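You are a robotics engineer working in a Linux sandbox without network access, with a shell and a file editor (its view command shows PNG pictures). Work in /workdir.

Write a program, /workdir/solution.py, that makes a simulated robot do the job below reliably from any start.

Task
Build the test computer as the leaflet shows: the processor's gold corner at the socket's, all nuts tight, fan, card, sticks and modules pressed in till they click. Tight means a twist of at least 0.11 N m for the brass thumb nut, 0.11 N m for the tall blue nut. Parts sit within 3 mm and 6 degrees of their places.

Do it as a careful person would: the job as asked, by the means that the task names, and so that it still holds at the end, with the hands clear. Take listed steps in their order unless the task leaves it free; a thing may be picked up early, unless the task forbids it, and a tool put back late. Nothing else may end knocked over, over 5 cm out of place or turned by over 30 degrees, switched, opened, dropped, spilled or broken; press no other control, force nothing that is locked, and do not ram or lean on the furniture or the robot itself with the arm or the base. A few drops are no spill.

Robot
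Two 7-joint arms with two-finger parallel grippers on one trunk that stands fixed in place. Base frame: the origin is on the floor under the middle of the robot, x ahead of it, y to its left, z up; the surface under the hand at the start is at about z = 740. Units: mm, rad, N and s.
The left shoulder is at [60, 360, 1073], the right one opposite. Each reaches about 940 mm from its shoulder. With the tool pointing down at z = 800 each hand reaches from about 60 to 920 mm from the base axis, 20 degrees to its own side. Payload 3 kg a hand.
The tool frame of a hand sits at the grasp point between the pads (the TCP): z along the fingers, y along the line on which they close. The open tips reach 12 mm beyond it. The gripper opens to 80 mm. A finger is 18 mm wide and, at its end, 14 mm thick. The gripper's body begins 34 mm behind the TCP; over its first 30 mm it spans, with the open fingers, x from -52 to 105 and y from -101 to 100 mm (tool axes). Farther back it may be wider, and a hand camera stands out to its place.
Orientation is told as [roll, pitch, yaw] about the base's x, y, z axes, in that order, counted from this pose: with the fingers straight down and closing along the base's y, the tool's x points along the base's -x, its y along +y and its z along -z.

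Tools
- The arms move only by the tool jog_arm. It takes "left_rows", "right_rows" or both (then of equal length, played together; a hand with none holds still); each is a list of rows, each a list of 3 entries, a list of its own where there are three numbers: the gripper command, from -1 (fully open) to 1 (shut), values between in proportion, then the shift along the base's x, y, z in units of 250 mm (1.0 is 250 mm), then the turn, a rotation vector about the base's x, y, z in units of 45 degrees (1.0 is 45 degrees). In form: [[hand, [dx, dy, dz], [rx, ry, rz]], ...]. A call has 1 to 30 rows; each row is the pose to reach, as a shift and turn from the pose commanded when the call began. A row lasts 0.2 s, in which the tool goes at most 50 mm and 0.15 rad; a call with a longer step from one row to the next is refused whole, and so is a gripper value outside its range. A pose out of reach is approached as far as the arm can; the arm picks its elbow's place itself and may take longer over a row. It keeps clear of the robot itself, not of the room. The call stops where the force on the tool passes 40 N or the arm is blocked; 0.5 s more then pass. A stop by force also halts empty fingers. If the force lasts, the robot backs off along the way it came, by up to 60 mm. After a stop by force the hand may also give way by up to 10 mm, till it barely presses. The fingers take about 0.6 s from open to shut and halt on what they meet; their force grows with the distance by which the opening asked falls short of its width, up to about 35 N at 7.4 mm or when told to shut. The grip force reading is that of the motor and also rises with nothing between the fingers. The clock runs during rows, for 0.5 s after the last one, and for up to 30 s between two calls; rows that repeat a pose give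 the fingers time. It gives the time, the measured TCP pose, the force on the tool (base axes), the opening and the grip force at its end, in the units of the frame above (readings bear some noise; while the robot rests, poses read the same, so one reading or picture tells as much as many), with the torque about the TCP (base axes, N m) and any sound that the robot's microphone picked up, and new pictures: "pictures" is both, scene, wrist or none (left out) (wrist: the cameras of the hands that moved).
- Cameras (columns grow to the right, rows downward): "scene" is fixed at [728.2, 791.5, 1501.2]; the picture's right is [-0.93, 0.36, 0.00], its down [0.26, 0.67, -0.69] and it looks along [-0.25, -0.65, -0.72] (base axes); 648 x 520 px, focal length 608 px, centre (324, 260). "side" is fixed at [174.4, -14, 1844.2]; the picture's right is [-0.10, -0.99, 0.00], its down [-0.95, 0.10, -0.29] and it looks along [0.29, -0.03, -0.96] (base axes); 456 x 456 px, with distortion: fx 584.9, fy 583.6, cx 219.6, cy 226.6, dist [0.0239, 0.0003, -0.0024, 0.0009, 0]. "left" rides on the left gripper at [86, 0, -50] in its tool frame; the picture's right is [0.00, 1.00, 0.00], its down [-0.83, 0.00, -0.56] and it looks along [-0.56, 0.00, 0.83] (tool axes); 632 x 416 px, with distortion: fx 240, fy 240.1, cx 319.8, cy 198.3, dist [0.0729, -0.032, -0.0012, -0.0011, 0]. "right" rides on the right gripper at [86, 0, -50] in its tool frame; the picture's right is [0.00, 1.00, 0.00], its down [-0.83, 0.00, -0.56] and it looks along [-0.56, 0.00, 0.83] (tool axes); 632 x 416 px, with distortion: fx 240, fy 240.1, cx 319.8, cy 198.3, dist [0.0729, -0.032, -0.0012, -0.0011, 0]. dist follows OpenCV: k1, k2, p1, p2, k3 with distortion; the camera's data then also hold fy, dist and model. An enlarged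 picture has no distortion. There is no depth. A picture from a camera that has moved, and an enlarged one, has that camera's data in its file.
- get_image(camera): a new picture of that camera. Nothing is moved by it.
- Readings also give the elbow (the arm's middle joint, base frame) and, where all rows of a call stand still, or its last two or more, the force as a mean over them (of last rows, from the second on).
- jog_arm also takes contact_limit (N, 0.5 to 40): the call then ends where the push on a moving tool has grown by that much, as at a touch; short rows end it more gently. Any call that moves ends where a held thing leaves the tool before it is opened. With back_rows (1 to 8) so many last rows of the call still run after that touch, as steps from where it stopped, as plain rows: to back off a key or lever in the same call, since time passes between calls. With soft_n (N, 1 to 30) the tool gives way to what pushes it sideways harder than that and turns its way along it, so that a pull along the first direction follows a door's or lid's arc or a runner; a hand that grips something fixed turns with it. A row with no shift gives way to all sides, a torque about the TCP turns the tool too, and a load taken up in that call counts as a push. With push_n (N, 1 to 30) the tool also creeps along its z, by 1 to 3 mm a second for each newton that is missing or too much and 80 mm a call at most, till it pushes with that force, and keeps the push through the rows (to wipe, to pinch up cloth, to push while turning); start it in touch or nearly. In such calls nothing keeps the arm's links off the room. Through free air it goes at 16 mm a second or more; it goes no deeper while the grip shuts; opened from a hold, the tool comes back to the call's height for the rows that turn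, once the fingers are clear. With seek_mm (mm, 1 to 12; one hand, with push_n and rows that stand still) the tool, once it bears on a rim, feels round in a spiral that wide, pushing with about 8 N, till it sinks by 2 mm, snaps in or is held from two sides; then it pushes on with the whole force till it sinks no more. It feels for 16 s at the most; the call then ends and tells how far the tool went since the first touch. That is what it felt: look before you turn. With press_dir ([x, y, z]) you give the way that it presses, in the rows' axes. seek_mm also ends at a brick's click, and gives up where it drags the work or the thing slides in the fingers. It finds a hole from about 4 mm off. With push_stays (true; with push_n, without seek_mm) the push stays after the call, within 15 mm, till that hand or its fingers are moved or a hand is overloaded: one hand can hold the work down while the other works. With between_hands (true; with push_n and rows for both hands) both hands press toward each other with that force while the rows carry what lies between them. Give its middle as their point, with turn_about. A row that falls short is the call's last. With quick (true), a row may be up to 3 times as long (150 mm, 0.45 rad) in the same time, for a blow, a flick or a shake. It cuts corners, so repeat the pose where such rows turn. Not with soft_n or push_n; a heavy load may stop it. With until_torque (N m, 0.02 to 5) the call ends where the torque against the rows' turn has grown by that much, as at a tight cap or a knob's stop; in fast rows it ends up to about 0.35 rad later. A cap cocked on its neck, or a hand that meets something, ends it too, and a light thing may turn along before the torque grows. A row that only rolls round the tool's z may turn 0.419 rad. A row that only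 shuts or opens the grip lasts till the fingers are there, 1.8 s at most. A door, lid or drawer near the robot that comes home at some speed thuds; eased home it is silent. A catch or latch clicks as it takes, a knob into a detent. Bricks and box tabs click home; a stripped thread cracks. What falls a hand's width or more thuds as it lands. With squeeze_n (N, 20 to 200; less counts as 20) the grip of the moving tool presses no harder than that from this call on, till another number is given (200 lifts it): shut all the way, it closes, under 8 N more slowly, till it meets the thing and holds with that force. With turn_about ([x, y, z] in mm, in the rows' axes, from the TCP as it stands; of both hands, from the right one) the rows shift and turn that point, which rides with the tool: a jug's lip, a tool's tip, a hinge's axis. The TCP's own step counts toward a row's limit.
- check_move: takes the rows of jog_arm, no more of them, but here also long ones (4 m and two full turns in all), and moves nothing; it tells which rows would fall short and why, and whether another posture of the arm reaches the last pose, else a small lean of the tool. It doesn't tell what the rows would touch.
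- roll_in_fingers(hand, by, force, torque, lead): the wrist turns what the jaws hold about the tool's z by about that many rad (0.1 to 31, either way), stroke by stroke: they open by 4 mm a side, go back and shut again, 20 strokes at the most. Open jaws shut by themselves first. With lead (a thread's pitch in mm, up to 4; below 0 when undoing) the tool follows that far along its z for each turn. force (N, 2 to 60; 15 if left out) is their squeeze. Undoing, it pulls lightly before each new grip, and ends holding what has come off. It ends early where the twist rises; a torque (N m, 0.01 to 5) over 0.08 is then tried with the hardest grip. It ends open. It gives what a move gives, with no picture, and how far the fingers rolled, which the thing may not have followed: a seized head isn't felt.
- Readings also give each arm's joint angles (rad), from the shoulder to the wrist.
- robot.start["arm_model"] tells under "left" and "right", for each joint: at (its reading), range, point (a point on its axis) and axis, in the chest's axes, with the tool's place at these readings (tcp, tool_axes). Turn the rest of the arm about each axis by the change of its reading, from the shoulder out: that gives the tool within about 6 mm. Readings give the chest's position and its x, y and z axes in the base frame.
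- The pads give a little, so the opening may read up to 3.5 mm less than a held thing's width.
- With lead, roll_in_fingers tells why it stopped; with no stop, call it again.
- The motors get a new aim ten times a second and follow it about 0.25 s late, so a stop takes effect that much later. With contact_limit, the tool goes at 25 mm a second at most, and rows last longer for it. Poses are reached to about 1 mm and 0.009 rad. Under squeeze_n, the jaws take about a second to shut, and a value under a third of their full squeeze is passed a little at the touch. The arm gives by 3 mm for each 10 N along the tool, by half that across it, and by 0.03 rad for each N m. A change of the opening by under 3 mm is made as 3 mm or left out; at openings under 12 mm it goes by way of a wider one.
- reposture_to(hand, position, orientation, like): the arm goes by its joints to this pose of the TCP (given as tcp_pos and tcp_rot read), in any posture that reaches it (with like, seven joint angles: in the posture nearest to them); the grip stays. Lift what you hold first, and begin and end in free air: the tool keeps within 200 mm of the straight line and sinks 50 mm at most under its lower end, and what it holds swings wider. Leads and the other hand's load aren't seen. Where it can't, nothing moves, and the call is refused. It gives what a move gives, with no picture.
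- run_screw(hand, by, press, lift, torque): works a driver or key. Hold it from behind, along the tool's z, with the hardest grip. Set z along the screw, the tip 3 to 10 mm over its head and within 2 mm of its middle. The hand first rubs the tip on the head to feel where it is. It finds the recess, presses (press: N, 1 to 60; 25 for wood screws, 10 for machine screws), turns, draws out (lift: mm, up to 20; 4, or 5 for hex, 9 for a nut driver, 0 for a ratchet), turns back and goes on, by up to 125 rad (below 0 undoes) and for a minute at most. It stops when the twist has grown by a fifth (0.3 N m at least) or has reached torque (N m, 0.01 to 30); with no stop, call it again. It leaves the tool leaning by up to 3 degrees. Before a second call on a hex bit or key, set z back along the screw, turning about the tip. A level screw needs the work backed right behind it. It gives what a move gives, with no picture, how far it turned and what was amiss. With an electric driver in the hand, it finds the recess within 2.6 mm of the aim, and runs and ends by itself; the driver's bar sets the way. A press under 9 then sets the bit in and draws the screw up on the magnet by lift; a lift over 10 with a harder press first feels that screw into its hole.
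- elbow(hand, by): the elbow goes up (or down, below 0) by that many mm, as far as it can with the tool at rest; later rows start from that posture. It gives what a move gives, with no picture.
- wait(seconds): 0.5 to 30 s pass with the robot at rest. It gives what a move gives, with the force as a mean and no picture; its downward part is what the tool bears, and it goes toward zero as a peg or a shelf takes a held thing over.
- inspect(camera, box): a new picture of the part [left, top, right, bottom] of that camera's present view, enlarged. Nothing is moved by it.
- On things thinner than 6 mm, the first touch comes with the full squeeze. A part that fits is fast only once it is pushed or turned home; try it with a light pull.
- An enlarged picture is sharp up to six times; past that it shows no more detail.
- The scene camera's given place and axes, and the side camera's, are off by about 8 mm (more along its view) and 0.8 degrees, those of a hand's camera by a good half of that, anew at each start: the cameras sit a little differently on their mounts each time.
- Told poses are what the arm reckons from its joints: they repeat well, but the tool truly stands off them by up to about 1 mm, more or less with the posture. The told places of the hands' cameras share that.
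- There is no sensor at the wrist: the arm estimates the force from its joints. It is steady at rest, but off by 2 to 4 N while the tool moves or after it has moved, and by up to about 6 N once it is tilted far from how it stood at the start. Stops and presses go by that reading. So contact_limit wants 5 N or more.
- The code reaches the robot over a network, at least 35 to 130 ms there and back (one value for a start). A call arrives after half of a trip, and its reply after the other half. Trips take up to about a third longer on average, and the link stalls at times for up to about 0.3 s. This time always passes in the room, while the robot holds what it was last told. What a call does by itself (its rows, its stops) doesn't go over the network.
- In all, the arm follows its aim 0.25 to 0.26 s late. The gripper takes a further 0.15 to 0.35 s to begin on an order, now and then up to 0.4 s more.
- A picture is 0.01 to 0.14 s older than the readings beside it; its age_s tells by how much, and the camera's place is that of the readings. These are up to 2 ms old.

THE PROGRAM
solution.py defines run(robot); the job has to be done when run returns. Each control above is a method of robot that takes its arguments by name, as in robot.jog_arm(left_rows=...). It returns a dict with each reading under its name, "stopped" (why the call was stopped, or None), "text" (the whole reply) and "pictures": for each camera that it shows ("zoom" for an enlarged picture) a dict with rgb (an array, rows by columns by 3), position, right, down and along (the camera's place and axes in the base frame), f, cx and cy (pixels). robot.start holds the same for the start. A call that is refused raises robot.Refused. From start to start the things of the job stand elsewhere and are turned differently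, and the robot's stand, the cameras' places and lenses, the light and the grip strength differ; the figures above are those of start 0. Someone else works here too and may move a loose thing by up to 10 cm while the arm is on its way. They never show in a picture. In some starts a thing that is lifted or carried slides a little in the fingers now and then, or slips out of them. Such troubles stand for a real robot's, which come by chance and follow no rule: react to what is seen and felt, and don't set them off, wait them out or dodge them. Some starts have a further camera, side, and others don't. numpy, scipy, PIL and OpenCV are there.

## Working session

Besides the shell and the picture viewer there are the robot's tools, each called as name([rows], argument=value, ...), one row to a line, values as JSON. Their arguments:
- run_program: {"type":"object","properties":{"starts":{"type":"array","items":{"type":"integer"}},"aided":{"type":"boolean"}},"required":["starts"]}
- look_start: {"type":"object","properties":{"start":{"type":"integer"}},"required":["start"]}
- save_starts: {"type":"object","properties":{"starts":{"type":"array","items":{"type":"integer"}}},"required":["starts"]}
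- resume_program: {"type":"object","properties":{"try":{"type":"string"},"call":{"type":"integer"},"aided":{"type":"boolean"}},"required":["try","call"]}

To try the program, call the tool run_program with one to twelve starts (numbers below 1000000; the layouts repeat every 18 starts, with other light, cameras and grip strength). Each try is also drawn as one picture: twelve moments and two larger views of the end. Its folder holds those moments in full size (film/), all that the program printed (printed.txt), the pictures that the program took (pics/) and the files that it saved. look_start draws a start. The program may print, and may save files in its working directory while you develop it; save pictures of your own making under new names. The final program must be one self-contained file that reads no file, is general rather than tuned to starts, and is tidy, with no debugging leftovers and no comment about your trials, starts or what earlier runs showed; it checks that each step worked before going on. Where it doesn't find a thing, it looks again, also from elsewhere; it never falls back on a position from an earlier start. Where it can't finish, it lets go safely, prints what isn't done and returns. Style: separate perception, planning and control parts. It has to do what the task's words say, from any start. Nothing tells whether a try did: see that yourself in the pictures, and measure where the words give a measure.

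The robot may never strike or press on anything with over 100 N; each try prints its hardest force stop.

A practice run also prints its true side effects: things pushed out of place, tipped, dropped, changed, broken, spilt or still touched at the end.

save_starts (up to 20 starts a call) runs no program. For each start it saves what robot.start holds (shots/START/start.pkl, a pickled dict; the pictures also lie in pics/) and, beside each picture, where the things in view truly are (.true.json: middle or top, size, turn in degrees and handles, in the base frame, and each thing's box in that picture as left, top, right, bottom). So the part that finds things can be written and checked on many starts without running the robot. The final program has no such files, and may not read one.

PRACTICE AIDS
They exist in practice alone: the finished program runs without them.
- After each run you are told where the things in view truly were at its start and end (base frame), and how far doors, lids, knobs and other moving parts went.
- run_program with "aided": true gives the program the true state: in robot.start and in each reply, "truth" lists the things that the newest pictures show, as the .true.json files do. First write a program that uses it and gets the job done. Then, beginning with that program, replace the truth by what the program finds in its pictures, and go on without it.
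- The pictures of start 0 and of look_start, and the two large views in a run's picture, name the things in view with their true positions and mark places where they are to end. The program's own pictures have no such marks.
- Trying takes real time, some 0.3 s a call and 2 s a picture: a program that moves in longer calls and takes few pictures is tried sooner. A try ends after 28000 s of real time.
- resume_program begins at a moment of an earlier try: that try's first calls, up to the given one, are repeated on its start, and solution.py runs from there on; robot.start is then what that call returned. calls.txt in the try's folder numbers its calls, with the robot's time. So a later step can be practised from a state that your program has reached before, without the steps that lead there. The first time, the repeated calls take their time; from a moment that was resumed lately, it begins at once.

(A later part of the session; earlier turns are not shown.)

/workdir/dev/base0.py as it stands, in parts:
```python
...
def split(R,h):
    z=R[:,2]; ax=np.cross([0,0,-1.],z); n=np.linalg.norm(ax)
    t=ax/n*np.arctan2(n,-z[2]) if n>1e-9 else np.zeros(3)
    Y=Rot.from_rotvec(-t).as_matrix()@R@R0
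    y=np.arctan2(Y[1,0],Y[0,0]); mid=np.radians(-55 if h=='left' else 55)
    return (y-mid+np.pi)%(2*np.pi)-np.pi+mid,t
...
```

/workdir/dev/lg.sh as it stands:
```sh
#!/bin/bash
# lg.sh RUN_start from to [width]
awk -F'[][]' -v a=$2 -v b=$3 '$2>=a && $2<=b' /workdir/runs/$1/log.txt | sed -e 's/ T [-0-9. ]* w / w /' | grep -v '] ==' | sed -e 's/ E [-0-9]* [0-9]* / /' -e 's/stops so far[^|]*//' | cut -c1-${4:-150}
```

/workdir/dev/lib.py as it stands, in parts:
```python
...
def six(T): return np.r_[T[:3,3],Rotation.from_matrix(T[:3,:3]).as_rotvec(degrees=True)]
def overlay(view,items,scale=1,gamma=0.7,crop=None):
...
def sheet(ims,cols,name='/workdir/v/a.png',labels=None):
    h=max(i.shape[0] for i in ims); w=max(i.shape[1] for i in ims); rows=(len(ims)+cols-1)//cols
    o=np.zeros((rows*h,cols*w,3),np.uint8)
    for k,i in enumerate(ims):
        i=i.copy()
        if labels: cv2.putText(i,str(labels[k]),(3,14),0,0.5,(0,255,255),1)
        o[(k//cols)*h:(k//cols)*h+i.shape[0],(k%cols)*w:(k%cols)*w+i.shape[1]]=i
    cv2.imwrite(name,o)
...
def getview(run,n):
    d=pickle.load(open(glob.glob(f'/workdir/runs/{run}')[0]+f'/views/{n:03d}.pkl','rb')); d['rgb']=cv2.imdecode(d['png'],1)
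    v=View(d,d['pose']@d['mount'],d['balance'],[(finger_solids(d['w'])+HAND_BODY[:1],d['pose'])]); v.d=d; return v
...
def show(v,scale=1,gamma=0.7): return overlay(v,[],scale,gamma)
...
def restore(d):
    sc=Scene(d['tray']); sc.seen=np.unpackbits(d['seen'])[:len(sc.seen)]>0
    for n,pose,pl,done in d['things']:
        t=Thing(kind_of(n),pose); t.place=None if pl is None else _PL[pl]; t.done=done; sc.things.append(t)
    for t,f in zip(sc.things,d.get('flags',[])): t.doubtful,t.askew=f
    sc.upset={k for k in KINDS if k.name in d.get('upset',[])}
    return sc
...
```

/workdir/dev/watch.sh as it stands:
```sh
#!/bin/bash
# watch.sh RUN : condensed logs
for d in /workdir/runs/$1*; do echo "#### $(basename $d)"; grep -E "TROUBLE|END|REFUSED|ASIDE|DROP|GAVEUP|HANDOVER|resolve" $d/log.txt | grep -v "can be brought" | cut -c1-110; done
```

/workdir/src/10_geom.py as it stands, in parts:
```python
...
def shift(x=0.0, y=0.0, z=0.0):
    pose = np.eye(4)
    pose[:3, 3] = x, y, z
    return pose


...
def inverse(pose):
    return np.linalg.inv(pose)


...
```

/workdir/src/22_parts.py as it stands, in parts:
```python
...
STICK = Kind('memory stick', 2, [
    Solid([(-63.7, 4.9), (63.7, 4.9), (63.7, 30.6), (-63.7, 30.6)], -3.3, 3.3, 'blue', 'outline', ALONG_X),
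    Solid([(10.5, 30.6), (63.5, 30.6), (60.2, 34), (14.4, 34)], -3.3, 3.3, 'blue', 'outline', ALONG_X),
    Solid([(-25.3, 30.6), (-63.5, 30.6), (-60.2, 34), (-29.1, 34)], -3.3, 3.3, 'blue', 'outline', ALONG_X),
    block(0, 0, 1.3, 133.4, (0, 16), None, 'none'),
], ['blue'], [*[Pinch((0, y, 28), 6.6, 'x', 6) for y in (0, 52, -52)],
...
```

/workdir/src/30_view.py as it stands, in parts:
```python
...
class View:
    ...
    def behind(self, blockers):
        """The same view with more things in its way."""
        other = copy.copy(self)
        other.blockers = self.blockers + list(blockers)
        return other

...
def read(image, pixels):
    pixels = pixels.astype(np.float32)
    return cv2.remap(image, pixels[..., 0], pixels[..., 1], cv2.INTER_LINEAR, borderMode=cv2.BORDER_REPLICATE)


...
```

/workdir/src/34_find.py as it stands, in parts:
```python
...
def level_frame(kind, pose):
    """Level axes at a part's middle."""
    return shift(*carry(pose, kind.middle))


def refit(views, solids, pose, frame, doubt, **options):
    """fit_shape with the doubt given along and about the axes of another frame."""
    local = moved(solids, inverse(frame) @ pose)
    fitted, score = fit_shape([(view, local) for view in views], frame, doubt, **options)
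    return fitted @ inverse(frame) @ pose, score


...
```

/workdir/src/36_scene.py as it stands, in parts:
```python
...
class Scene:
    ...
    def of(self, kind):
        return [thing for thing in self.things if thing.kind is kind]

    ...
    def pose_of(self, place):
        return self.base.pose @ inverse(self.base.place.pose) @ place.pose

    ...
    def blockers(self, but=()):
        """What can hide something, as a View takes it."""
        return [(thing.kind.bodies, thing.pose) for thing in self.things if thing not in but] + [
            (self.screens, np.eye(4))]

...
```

```bash
cd /workdir; dev/lg.sh 026_start108 189 300 | grep -v "\] id " | cut -c1-170
```

```text
[189] askew v78 spacer 0.83 [ 558.6 403. 740.3 0.1 0. -106.3]
[189] resolve spacer True flat [558.6 403.1 747. ] tilt 0 true [([559.0, 403.0, 747.0], 0)]
[189] TRANSFER spacer left 14.8 (553,403,758 y-1 p0) -> (549,132,796 y-90 p0) PLACE [-5.5 0. 18. ]
[190] l  11r g38  > 552.7 402.9 823.3 | -0.2 -0.1 -1.4 | F 0 3 2 w 38.0 
[192] again v79 spacer True 0.86 d [-0.1 0. 0. ] [0. 0. 0.]
[193] l  3r g22  > 552.8 403.3 784.0 | 0.1 0.3 -1.1 | F -1 2 3 w 22.0 
[194] l  8r g22 contact=10 > 553.2 403.7 757.7 | 0.1 0.3 -1.1 | F 1 2 2 w 22.0 
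[195] l  3r g0  > 552.8 403.2 757.7 | -0.3 -0.1 -1.1 | F 2 3 2 w 12.5 
[197] sight v80 spacer 0.9 [ 0.8 0. -1. -0. 0. -0. ]
[198] l  4r g0  > 552.6 403.1 774.3 | -0.3 -0.1 -1.1 | F 0 2 2 w 12.5 
[199] l  16r g0  > 548.9 131.6 843.1 | 0.3 -0.2 -90.0 | F 0 3 2 w 12.5 
[201] sight v81 spacer 0.95 [-0. 0. 0.2 -0.1 0. 0. ]
[203] build v83 True 0.62 [624.81 30.04 740. 0. 0. -0.02] d [-0.22 -0.18]
[204] l  3r g0  > 548.7 131.9 816.5 | 0.2 -0.2 -89.9 | F 2 3 2 w 12.5 
[205] l  12r g0 contact=6 > 549.4 131.9 785.7 | 0.3 -0.2 -89.9 | F -0 2 1 w 12.5 row 12: TOUCH
[205] height spacer 0.0 xy [0.7 0.1]
[206] l  3r g22  > 549.4 132.0 785.7 | 0.3 -0.2 -89.9 | F -0 2 1 w 22.5 
[207] l  6r g22  > 548.5 131.7 850.6 | 0.3 -0.2 -89.9 | F 0 1 0 w 22.5 
[209] seated v84 spacer 0.87 [-0.6 0.5 0.5 0.2 1. 0. ]
[209] TRANSFER mainboard left 1.2 (650,276,773 y-0 p0) -> (625,62,802 y-180 p0) PLACE [ 0. 32. 15.5]
[210] l  5r g80  > 600.0 100.1 1010.2 | -0.7 -0.1 -89.9 | F -1 2 2 w 80.0 
[211] l reposture_to  positio=[600.0, 100.0, 1010.0] orienta=[0.0, 0.0, -2.5404225940969662] like=[0.4488151716635138, 0.2121004384636536, 7.056536444
[212] l  6r g80  > 564.7 62.1 920.7 | 0.3 0.1 179.8 | F -1 4 2 w 80.0 
[214] build v85 True 0.62 [624.74 30.07 740. 0. 0. 0.08] d [-0.07 0.03]
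[215] l  26r g34  > 649.5 276.9 836.8 | 0.0 0.0 -0.2 | F -1 2 0 w 33.8 
[217] again v86 mainboard True 0.74 d [-0.3 0. -0.3] [ 0. -0. -0.]
[218] l  3r g18  > 649.3 276.2 797.7 | 0.0 0.0 -0.3 | F -1 1 2 w 17.8 
[219] l  8r g18 contact=10 > 649.4 276.2 772.3 | 0.0 -0.1 -0.3 | F -0 -0 2 w 17.8 
[220] l  3r g0  > 649.4 276.1 772.3 | 0.0 -0.1 -0.3 | F -0 -1 2 w 10.5 
[222] sight v87 mainboard 0.88 [-0.2 0. -0.2 -0. -0. 0.1]
[223] l  4r g0  > 649.2 276.4 788.2 | -0.1 0.1 -0.2 | F 1 0 -2 w 10.5 
[224] l  28r g0  > 606.1 86.8 840.5 | -0.1 0.2 -159.0 | F -1 4 -2 w 10.5 
[225] l  4r g0  > 625.0 62.3 840.9 | 0.2 -0.1 -179.8 | F 1 2 -2 w 10.5 
[227] sight v88 mainboard 0.81 [ 0.2 -0. -0. 1. -2. 0.8]
[227] slid 6.0
[228] l  1r g0  > 624.4 62.5 841.0 | 1.0 1.7 -179.2 | F 1 2 -1 w 10.5 
[230] sight v89 mainboard 0.84 [ 0.8 0.3 -0.8 -0.1 0.4 0.1]
[230] slid 1.7
[231] l  3r g0  > 623.8 62.2 814.6 | 0.8 1.8 -179.3 | F 0 1 -3 w 10.5 
[232] l  7r g0 contact=6 > 623.7 62.3 798.4 | 1.0 1.6 -179.2 | F -0 1 -2 w 10.5 row 7: TOUCH
[232] height mainboard 1.4 xy [-0.1 0.3]
[233] l  3r g18  > 623.7 62.3 798.4 | 1.0 1.6 -179.2 | F -0 0 1 w 17.5 
[234] l  6r g18  > 623.6 61.8 862.9 | 1.0 1.6 -179.2 | F 0 2 -0 w 17.5 
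[236] seated v90 mainboard 0.89 [-0.3 0.1 0.8 0.1 0.1 -0.1]
[236] TRANSFER memory stick right 3.9 (676,-233,774 y-270 p0) -> (670,64,817 y90 p-0) PLACE [ 0. 52. 29.5]
[237] l  26r g18  > 620.5 479.8 1040.1 | 0.1 -0.2 0.4 | F 0 2 1 w 17.5 
[238] r  13r g31  > 675.6 -232.4 839.6 | 0.1 -0.1 90.1 | F 1 -1 1 w 30.2 
[240] again v91 memory stick True 0.72 d [-0.5 -0.8 0. ] [0. 0. 0.1]
[241] r  3r g15  > 675.0 -233.9 800.7 | 0.0 -0.1 89.9 | F -0 -1 2 w 14.2 
[242] r  8r g15 contact=10 > 675.2 -233.9 774.3 | 0.0 -0.1 89.9 | F 1 -0 3 w 14.2 
[243] r  3r g0  > 675.2 -233.9 774.3 | -0.3 0.2 89.9 | F -1 -2 3 w 6.0 
[245] sight v92 memory stick 0.87 [ 0.7 -0.2 -0.6 -0.1 -0.2 -0. ]
[246] r  4r g0  > 675.3 -233.8 790.5 | -0.3 0.2 89.9 | F -1 1 1 w 6.0 
[247] r  13r g0  > 670.3 64.4 852.7 | -0.2 0.2 90.2 | F 1 2 1 w 6.0 
[249] sight v93 memory stick 0.89 [-0.2 0.1 0. 0.3 -0.9 0.1]
[251] build v95 True 0.81 [625.35 29.48 783.02 0.1 0.07 0.05] d [ 0.93 -0.69]
[252] r  3r g0  > 671.2 63.5 827.2 | -0.3 0.2 90.3 | F 0 0 2 w 6.0 
[253] r  5r g0 contact=6 > 671.6 63.7 816.6 | 0.1 0.0 90.2 | F -1 -0 2 w 6.0 row 5: TOUCH
[253] height memory stick 0.7 xy [0.4 0.1]
[254] r  3r g15  > 671.6 63.7 816.5 | 0.1 0.0 90.2 | F -1 -0 2 w 15.0 
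[255] r  6r g15  > 671.2 63.7 881.4 | 0.1 0.0 90.2 | F 1 -0 2 w 15.0 
[257] seated v96 memory stick 0.82 [-0.2 -0.1 9.7 -0.4 0. 0.1]
[259] build v98 True 0.85 [625.51 29.64 783.02 0.1 0.07 0.14] d [0.16 0.16]
[260] seated v99 memory stick 0.83 [-0.3 -1.1 10.4 -0.6 -0.1 0. ]
[260] TROUBLE the memory stick is not in its place
[261] r  5r g15 contact=15 > 671.0 63.9 926.3 | 0.1 0.0 90.2 | F -1 0 2 w 15.0 
[262] r  13r g15  > 620.1 -360.4 1039.5 | -0.1 -0.1 -0.4 | F 0 1 3 w 15.0 
[263] l  13r g80  > 675.2 11.4 926.3 | 0.6 21.9 0.5 | F 1 3 3 w 79.8 
[267] l  12r g80  > 662.5 42.8 952.9 | -0.1 5.8 -75.2 | F -0 2 1 w 79.8 
[270] l  11r g80  > 638.8 11.1 953.3 | 0.0 5.8 -0.1 | F 1 1 2 w 79.8 
[273] l  12r g80  > 619.8 480.2 1041.0 | 0.0 0.0 0.0 | F 1 1 0 w 79.8 
[274] r  11r g80  > 662.8 -21.1 953.5 | 0.2 6.1 74.9 | F -0 1 0 w 79.8 
[276] askew v104 memory stick 0.71 [675.7 11.5 786.9 0.4 -8.2 -0. ]
[276] resolve memory stick True flat [671.7 11.8 801.9] tilt 0 true [([671.0, 12.0, 804.0], 0)]
[276] TRANSFER memory stick right 5.1 (672,-40,813 y-270 p0) -> (672,-40,816 y-270 p-0) PLACE [ 0. -52. 28.]
[277] r  3r g31  > 671.6 -39.6 877.7 | 0.0 0.0 89.9 | F -0 -1 2 w 30.5 
[279] again v105 memory stick True 0.77 d [-0.4 3.9 0. ] [0. 0. 0.2]
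[280] r  3r g15  > 671.1 -35.9 838.6 | 0.0 0.0 90.4 | F -0 1 2 w 14.5 
[281] r  8r g15 contact=10 > 671.6 -35.9 812.8 | 0.0 0.0 90.4 | F -0 -0 2 w 14.5 
[282] r  3r g0  > 671.6 -35.9 812.8 | 0.0 0.0 90.4 | F -0 -0 2 w 6.5 
[284] sight v106 memory stick 0.75 [ 2.6 0. -0.1 -0. -4.4 0.1]
[285] r  4r g0  > 671.3 -36.2 829.1 | 0.0 0.0 90.3 | F 2 -1 1 w 6.5 
[286] r  3r g0  > 671.5 -40.4 851.3 | 0.1 0.1 89.8 | F 1 1 -0 w 6.5 
[288] sight v107 memory stick 0.78 [-1.5 0. 1.1 0. 0.3 -0. ]
[290] build v109 True 0.79 [625.42 29.45 783.02 0.1 0.07 0.07] d [-0.09 -0.19]
[291] r  3r g0  > 671.8 -39.8 825.4 | 0.0 0.1 89.9 | F -3 1 0 w 6.5 
[292] r  5r g0 contact=6 > 671.8 -40.4 816.7 | 0.0 0.1 89.8 | F -3 -1 3 w 6.5 row 5: TOUCH
[292] height memory stick 2.3 xy [ 0.5 -0.4]
[293] r  3r g15  > 671.8 -40.4 816.6 | 0.0 0.1 89.8 | F -3 -1 3 w 14.5 
[294] r  6r g15  > 671.4 -40.5 881.2 | 0.1 0.1 89.8 | F 0 2 2 w 14.5 
[296] seated v110 memory stick 0.34 [ 4.1 -0.4 11.8 -0.5 0.3 0.4]
[298] build v112 True 0.79 [625.71 29.56 783.02 0.1 0.07 0.15] d [0.29 0.11]
[299] seated v113 memory stick 0.34 [ 3.7 -0.4 11.4 -0.5 0.4 0.3]
[299] TROUBLE the memory stick is not in its place
[300] r  5r g15 contact=15 > 671.7 -40.6 926.0 | 0.0 0.1 89.8 | F 1 1 1 w 14.5 
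```

```bash
cd /workdir; dev/watch.sh 026_start118 | cut -c1-105 | awk 'NR<=30'; dev/watch.sh 026_start125 | cut -c1-105 | awk 'NR<=44'
```

```text
#### 026_start118
[139] DROP spacer 2
[150] TROUBLE the spacer is not in its place
[171] resolve spacer False flat [ 666.2 -491.1 752. ] tilt 0 true []
[171] TRANSFER mainboard left 0.7 (708,211,772 y-92 p-0) -> (664,160,772 y-90 p0) ASIDE [ 0. 32. 15.5]
[203] resolve spacer True flat [626.2 264.7 747. ] tilt 0 true [([626.0, 264.0, 747.0], 0)]
[286] DROP mem 45
[297] TROUBLE the memory stick is not in its place
[315] resolve memory stick True flat [ 818.9 -436.2 762. ] tilt 0 true [([818.0, -435.0, 762.0], 4)]
[356] DROP net 25
[367] TROUBLE the network card is not in its place
[380] resolve network card True ASKEW [ 732.3 -333.1 755.8] tilt 90 true []
[380] TRANSFER fan right 30.5 (671,-375,763 y90 p40) -> (573,-564,758 y0 p40) ASIDE [ 0. -2.6 18.1]
[384] TROUBLE the right hand did not arrive: out of reach
[399] resolve network card True ASKEW [ 732.2 -333. 755.9] tilt 90 true []
[412] resolve network card True ASKEW [ 732.2 -333.2 756. ] tilt 90 true []
[425] resolve network card True ASKEW [ 732.4 -333. 755.9] tilt 89 true []
[425] GAVEUP the network card does not get to its place
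[435] DROP red 25
[446] TROUBLE the red module is not in its place
[469] resolve red module True ASKEW [ 669.6 -458.8 754.7] tilt 80 true []
[469] TRANSFER red module right 1.5 (670,-459,759 y80 p0) -> (571,66,755 y90 p-0) ASIDE ROUGH [-0.7 -4.1 
[496] resolve red module True ASKEW [572.9 65.2 747.2] tilt 88 true []
[496] TRANSFER red module right 2.3 (573,65,753 y90 p-0) -> (571,66,755 y90 p-0) ASIDE ROUGH [-0.8 -5.9 2
[523] resolve red module True ASKEW [572.4 55.7 748.5] tilt 90 true []
[523] TRANSFER red module right 2.3 (572,56,754 y90 p-0) -> (571,51,755 y90 p-0) ASIDE ROUGH [ 0.8 -5.7 2
[550] resolve red module True ASKEW [571.8 50.4 748.7] tilt 94 true []
[550] TRANSFER red module right 1.4 (572,50,758 y80 p0) -> (571,51,760 y90 p-0) ASIDE ROUGH [ 1.3 -9. 20.
[577] resolve red module True ASKEW [572.7 60.8 748.4] tilt 90 true []
[577] TRANSFER red module right 2.3 (573,61,754 y-260 p0) -> (571,51,755 y90 p-0) ASIDE ROUGH [-0.9 -5.5 
#### 026_start125
[93] TROUBLE the fingers did not get the spacer
[103] resolve spacer False flat [642.4 190.5 747. ] tilt 0 true []
[133] DROP spacer 25
[144] TROUBLE the spacer is not in its place
[157] resolve spacer True flat [715.6 160.7 747. ] tilt 0 true [([716.0, 161.0, 747.0], 0)]
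[177] TRANSFER mainboard left 1.9 (642,409,773 y-125 p-0) -> (694,270,772 y-90 p0) ASIDE [ 0. 32. 15.5]
[208] resolve spacer True flat [551.8 346.2 747. ] tilt 0 true [([552.0, 346.0, 747.0], 0)]
[295] DROP mem 2
[306] TROUBLE the memory stick is not in its place
[319] resolve memory stick True flat [ 766.7 -284.7 762. ] tilt 0 true [([767.0, -285.0, 762.0], 0)]
[330] TROUBLE the memory stick slipped out of the fingers
[344] resolve memory stick True ASKEW [ 787.4 -266. 750.4] tilt 122 true [([787.0, -266.0, 752.0], 121)]
[357] resolve memory stick True ASKEW [ 787.4 -265.8 750.4] tilt 122 true [([787.0, -266.0, 752.0], 121)]
[370] resolve memory stick True ASKEW [ 787.3 -265.6 750.5] tilt 121 true [([787.0, -266.0, 752.0], 121)]
[383] resolve memory stick True ASKEW [ 787.5 -265.7 750.4] tilt 122 true [([787.0, -266.0, 752.0], 121)]
[383] GAVEUP the memory stick does not get to its place
[394] DROP net 70
[405] TROUBLE the network card is not in its place
[426] resolve network card True ASKEW [ 727.5 -162.9 755.5] tilt 95 true []
[426] TRANSFER network card right 19.1 (749,-161,762 y10 p0) -> (536,176,757 y90 p0) ASIDE ROUGH [21.8 3.
[453] resolve network card True flat [535.1 155. 747. ] tilt 90 true []
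[453] TRANSFER network card left 11.9 (536,176,753 y-90 p0) -> (536,176,753 y-90 p0) ASIDE ROUGH [21.1 5.
[482] resolve network card True flat [534.9 154.2 747. ] tilt 90 true []
[482] TRANSFER network card left 11.9 (536,175,753 y-90 p0) -> (536,176,753 y-90 p0) ASIDE ROUGH [21.1 5.
[511] resolve network card True flat [535. 155.2 747. ] tilt 90 true []
[511] TRANSFER network card left 11.9 (536,176,753 y-90 p-0) -> (536,176,753 y-90 p-0) ASIDE ROUGH [21.2 
[540] resolve network card True flat [535.2 154.6 747. ] tilt 90 true []
[540] TRANSFER network card left 11.9 (536,176,753 y-90 p0) -> (536,176,753 y-90 p0) ASIDE ROUGH [21.2 5.
[569] resolve network card True flat [534.4 154.2 747. ] tilt 90 true []
[569] TRANSFER network card left 11.8 (536,175,753 y-90 p0) -> (536,176,753 y-90 p0) ASIDE ROUGH [21.3 5.
[598] resolve network card True flat [534.9 155.5 747. ] tilt 90 true []
[598] TRANSFER network card left 11.8 (536,177,753 y-90 p0) -> (536,176,753 y-90 p0) ASIDE ROUGH [21.3 5.
[629] resolve network card True flat [534.9 154.6 747. ] tilt 90 true []
[629] TRANSFER network card left 11.8 (536,176,753 y-90 p0) -> (536,176,753 y-90 p-0) ASIDE ROUGH [21.3 5
[658] resolve network card True flat [534.7 155.1 747. ] tilt 90 true []
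[658] TRANSFER network card left 11.8 (536,176,753 y-90 p-0) -> (536,176,753 y-90 p0) ASIDE ROUGH [21.4 5
[687] resolve network card True flat [534.9 154.7 747. ] tilt 90 true []
[687] TRANSFER network card left 11.9 (536,176,753 y-90 p0) -> (537,176,753 y-90 p0) ASIDE ROUGH [21.5 5.
[716] resolve network card True flat [535. 155.4 747. ] tilt 90 true []
[716] TRANSFER network card left 11.9 (536,177,753 y-90 p0) -> (536,176,753 y-90 p0) ASIDE ROUGH [21.5 5.
[747] resolve network card True flat [535. 154.5 747. ] tilt 90 true []
[747] TRANSFER network card left 11.9 (537,176,753 y-90 p0) -> (552,176,753 y-90 p0) ASIDE ROUGH [21.5 5.
[776] resolve network card True flat [550.2 154.9 747. ] tilt 90 true []
```

```bash
cd /workdir; grep -E "askew" runs/026_start118/log.txt | cut -c1-90 | sed -n '4,5p;8,9p'; grep -E "askew" runs/026_start125/log.txt | cut -c1-90| sed -n '1p;5p'; dev/watch.sh 026_start118 | cut -c1-105 | grep -A5 -E "DROP (pur|yel)"; dev/watch.sh 026_start125 | cut -c1-105 | grep -A5 -E "DROP (red|pur|yel)"
```

```text
[380] askew v136 network card 0.72 [ 750.1 -307.6 755.6 88.2 -23.3 -31.6]
[399] askew v142 network card 0.73 [ 750.1 -307.5 755.9 88.5 -23.4 -31.5]
[469] askew v167 red module 0.7 [ 671.3 -438.6 751.1 13.9 112.6 -135. ]
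[496] askew v173 red module 0.71 [ 573.2 85.8 746.6 9.4 121.4 -125.3]
[103] askew v50 spacer 0.0 [635.6 181.9 706. -4.9 38.3 -79.2]
[344] askew v121 memory stick 0.75 [ 772.9 -266.2 759.2 -0.6 121.5 0.7]
[909] DROP purple 45
[920] TROUBLE the purple module is not in its place
[935] resolve purple module True ASKEW [ 751.4 -386.7 762.1] tilt 88 true []
[935] TRANSFER purple module right 4.1 (750,-387,771 y0 p15) -> (571,46,757 y90 p0) ASIDE ROUGH [-9.1 0. 
[963] resolve purple module True ASKEW [571.4 56.5 761.8] tilt 108 true []
[963] TRANSFER purple module right 2.2 (571,56,772 y90 p0) -> (571,66,761 y90 p0) ASIDE ROUGH [-9.5 0.1 1
--
[1390] DROP yellow 10
[1401] TROUBLE the yellow module is not in its place
[1426] resolve yellow module True flat [ 600.1 -594.6 746.5] tilt 90 true []
[1426] TRANSFER yellow module right 5.2 (600,-595,755 y-60 p-0) -> (556,-69,755 y30 p-0) ASIDE ROUGH [ 8.
[1455] resolve yellow module True flat [556.5 -69.5 746.5] tilt 90 true []
[1455] TRANSFER yellow module left 5.6 (557,-69,755 y30 p-0) -> (556,-69,755 y-150 p-0) ASIDE ROUGH [ 8.1
[958] DROP red 10
[969] TROUBLE the red module is not in its place
[1008] resolve red module True flat [ 616.3 -340. 764.3] tilt 0 true []
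[1039] DROP purple 10
[1050] TROUBLE the purple module is not in its place
[1065] resolve purple module False ASKEW [ 690.8 -253. 763.8] tilt 83 true []
[1078] resolve purple module True ASKEW [ 679.4 -241.8 767.7] tilt 145 true []
[1078] TRANSFER purple module right 3.6 (679,-242,785 y-200 p-0) -> (520,35,780 y60 p-0) ASIDE ROUGH [9. 
[1105] resolve purple module True flat [514.7 16.6 743.9] tilt 90 true []
--
[1536] DROP yellow 2
[1547] TROUBLE the yellow module is not in its place
[1568] resolve yellow module False ASKEW [726.3 140.1 762.7] tilt 130 true []
[1578] resolve yellow module True flat [ 504.6 -384.9 746.5] tilt 90 true []
[1578] TRANSFER yellow module right 6.7 (505,-385,755 y90 p0) -> (535,-100,755 y0 p0) ASIDE ROUGH [ 8.1 -
[1607] resolve yellow module True flat [ 535.3 -100. 746.5] tilt 90 true []
```

```bash
cd /workdir; grep -E "askew.*purple" runs/026_start118/log.txt | cut -c1-90 | head -2; cat > /tmp/q.py <<'EOF'
exec(open('/workdir/dev/lib.py').read())
L=[('026_start118',135),('026_start118',132),('026_start125',120),('026_start118',172),('026_start125',49)]
n=[int(l.split()[2][1:]) for l in open('/workdir/runs/026_start118/log.txt') if 'askew' in l and 'purple' in l][1]
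L.append(('026_start118',n-1))
sheet([cv2.resize(show(getview(*a)),None,fx=.66,fy=.66,interpolation=cv2.INTER_AREA) for a in L],3,labels=L)
EOF
python3 /tmp/q.py; dev/lg.sh 026_start125 86 104
```

```text
[935] askew v275 purple module 0.82 [ 728.7 -387.4 761.3 -1.4 87.8 1.3]
[963] askew v282 purple module 0.82 [571.3 78.1 769. 82.9 82.1 -58.9]
[86] r  10r g22  > 619.6 -360.3 1039.2 | 0.1 0.0 -0.2 | F 1 -2 -1 w 22.0 
[87] l  13r g38  > 640.1 190.3 817.6 | -0.1 0.1 -74.8 | F 1 -0 0 w 37.6 
[89] again v47 spacer True 0.84 d [ 1.7 -0.5 0. ] [0. 0. 0.]
[90] l  3r g22  > 642.2 190.4 778.9 | -0.1 0.1 -74.8 | F 1 -0 -1 w 21.6 
[91] l  8r g22 contact=10 > 642.7 190.3 752.7 | -0.1 0.1 -74.8 | F 1 -1 0 w 21.6 
[92] l  3r g0  > 642.7 190.3 752.6 | -0.1 0.1 -75.3 | F 1 -1 -0 w 0.0 
[93] l  3r g22  > 642.8 190.3 752.7 | -0.1 0.1 -75.3 | F 0 -1 -0 w 22.0 
[93] TROUBLE the fingers did not get the spacer
[94] l  5r g22 contact=15 > 642.5 189.9 797.8 | -0.1 0.1 -75.3 | F 0 -0 -2 w 22.0 
[95] l  2r g80  > 641.1 195.0 847.0 | -0.1 5.7 -75.0 | F -1 -1 -1 w 80.0 
[98] l  11r g80  > 637.4 189.5 847.4 | 0.2 5.9 0.2 | F -0 1 -0 w 80.0 
[101] l  11r g80  > 641.1 185.5 846.6 | 0.2 6.0 75.3 | F -1 0 -1 w 80.0 
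[103] askew v50 spacer 0.0 [635.6 181.9 706. -4.9 38.3 -79.2]
[103] resolve spacer False flat [642.4 190.5 747. ] tilt 0 true []
[103] TRANSFER spacer left 4.3 (475,325,754 y-15 p4) -> (751,126,792 y-30 p4) PLACE [ 0.3 0. 14. ]
[104] l  15r g38  > 474.1 325.1 818.6 | -0.2 4.0 -15.3 | F 2 -0 0 w 37.7 
```

View /workdir/v/a.png

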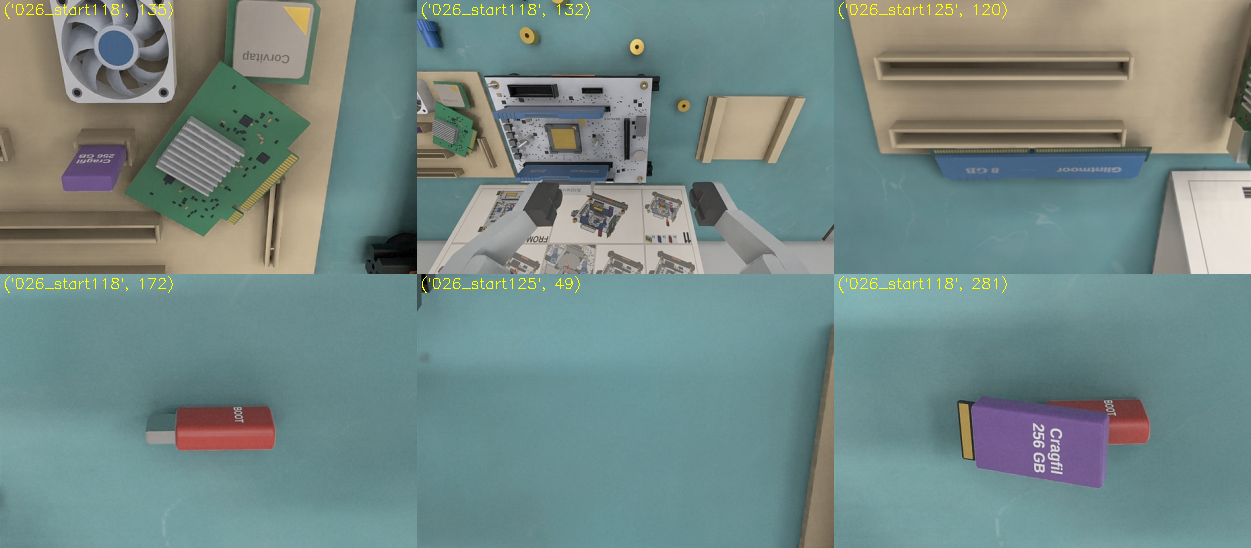

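```bash
cd /workdir; cat > /tmp/q.py <<'EOF'
exec(open('/workdir/dev/lib.py').read())
v=getview('026_start108',96); sc=restore(v.d['state']); th=[t for t in sc.of(STICK) if t.place][0]; seat=sc.pose_of(th.place); kind=STICK
v=v.behind(sc.blockers([th])); ims=[]
for h in (0,5,10):
    p=shift(z=h)@seat; p,s=refit([v],kind.against_board,p,level_frame(kind,p),(0.3,0.3,3,0,0,0),most=350); print(h,six(inverse(seat)@p),s)
    if h!=5: ims.append(overlay(v,[(kind.against_board,p)]))
sheet(ims,2)
EOF
python3 /tmp/q.py; grep -h "seated.*stick" runs/025*/log.txt | cut -c1-100 | awk '{print $6,$7,$8,$9,$10}' | tr '\n' ';' | cut -c1-1500
```

```text
0 [ 0.43  0.    0.73 -0.    0.   -0.  ] 0.7553753051189556
5 [-0.17  0.07  9.88 -0.    0.   -0.  ] 0.8187717955740049
10 [-0.2   0.02 11.07 -0.    0.   -0.  ] 0.7995024222298016
0.84 [ 0. 0. 0.7;0.62 [-0.1 0.3 -1.3 -0.1;0.88 [ 0.3 -0.1 1.1;0.68 [ 0.5 0.1 -1.3;0.93 [-0.3 0. 2.1 -1.2;0.69 [ 0.2 0.4 -0.9;0.9 [ 0.2 0. 0.7;0.71 [ 0.6 0. -1.;0.87 [ 0.5 -0.5 1.4;0.58 [ 0.4 -1. 0.4;0.82 [ 0.5 -0.1 1.7;0.65 [-0.3 -0.1 -0.3 0.4;0.86 [-0.1 -0.5 1.1 0.3;0.64 [ 0.6 -1.3 0.7;0.87 [ 0.3 -0. 1.7;0.64 [ 0.1 -0.3 -0.;0.85 [ 0.6 -0.1 0.;0.67 [ 0.3 -0.2 -0.4;0.91 [-0.1 0.1 1.2 -0.7;0.69 [-0. -0.1 -0.3 -0.1;0.88 [-0. -0. 1.2 -0.4;0.66 [ 0.4 -0.6 -0.5;0.91 [ 0.4 0.1 1.4;0.69 [ 0. -0.3 -0.5;0.8 [ 0.4 0.3 1.;0.64 [ 0.7 -0.1 -0.6;0.85 [-0.7 -0.2 0.8 0.6;0.66 [ 0.8 -0.2 0.5;0.81 [ 0. 0.1 1.;0.62 [ 0.4 -0.1 -0.9;0.87 [-0.3 0.2 0.6 -0.4;0.64 [ 0.3 -0.3 -0.9;
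```

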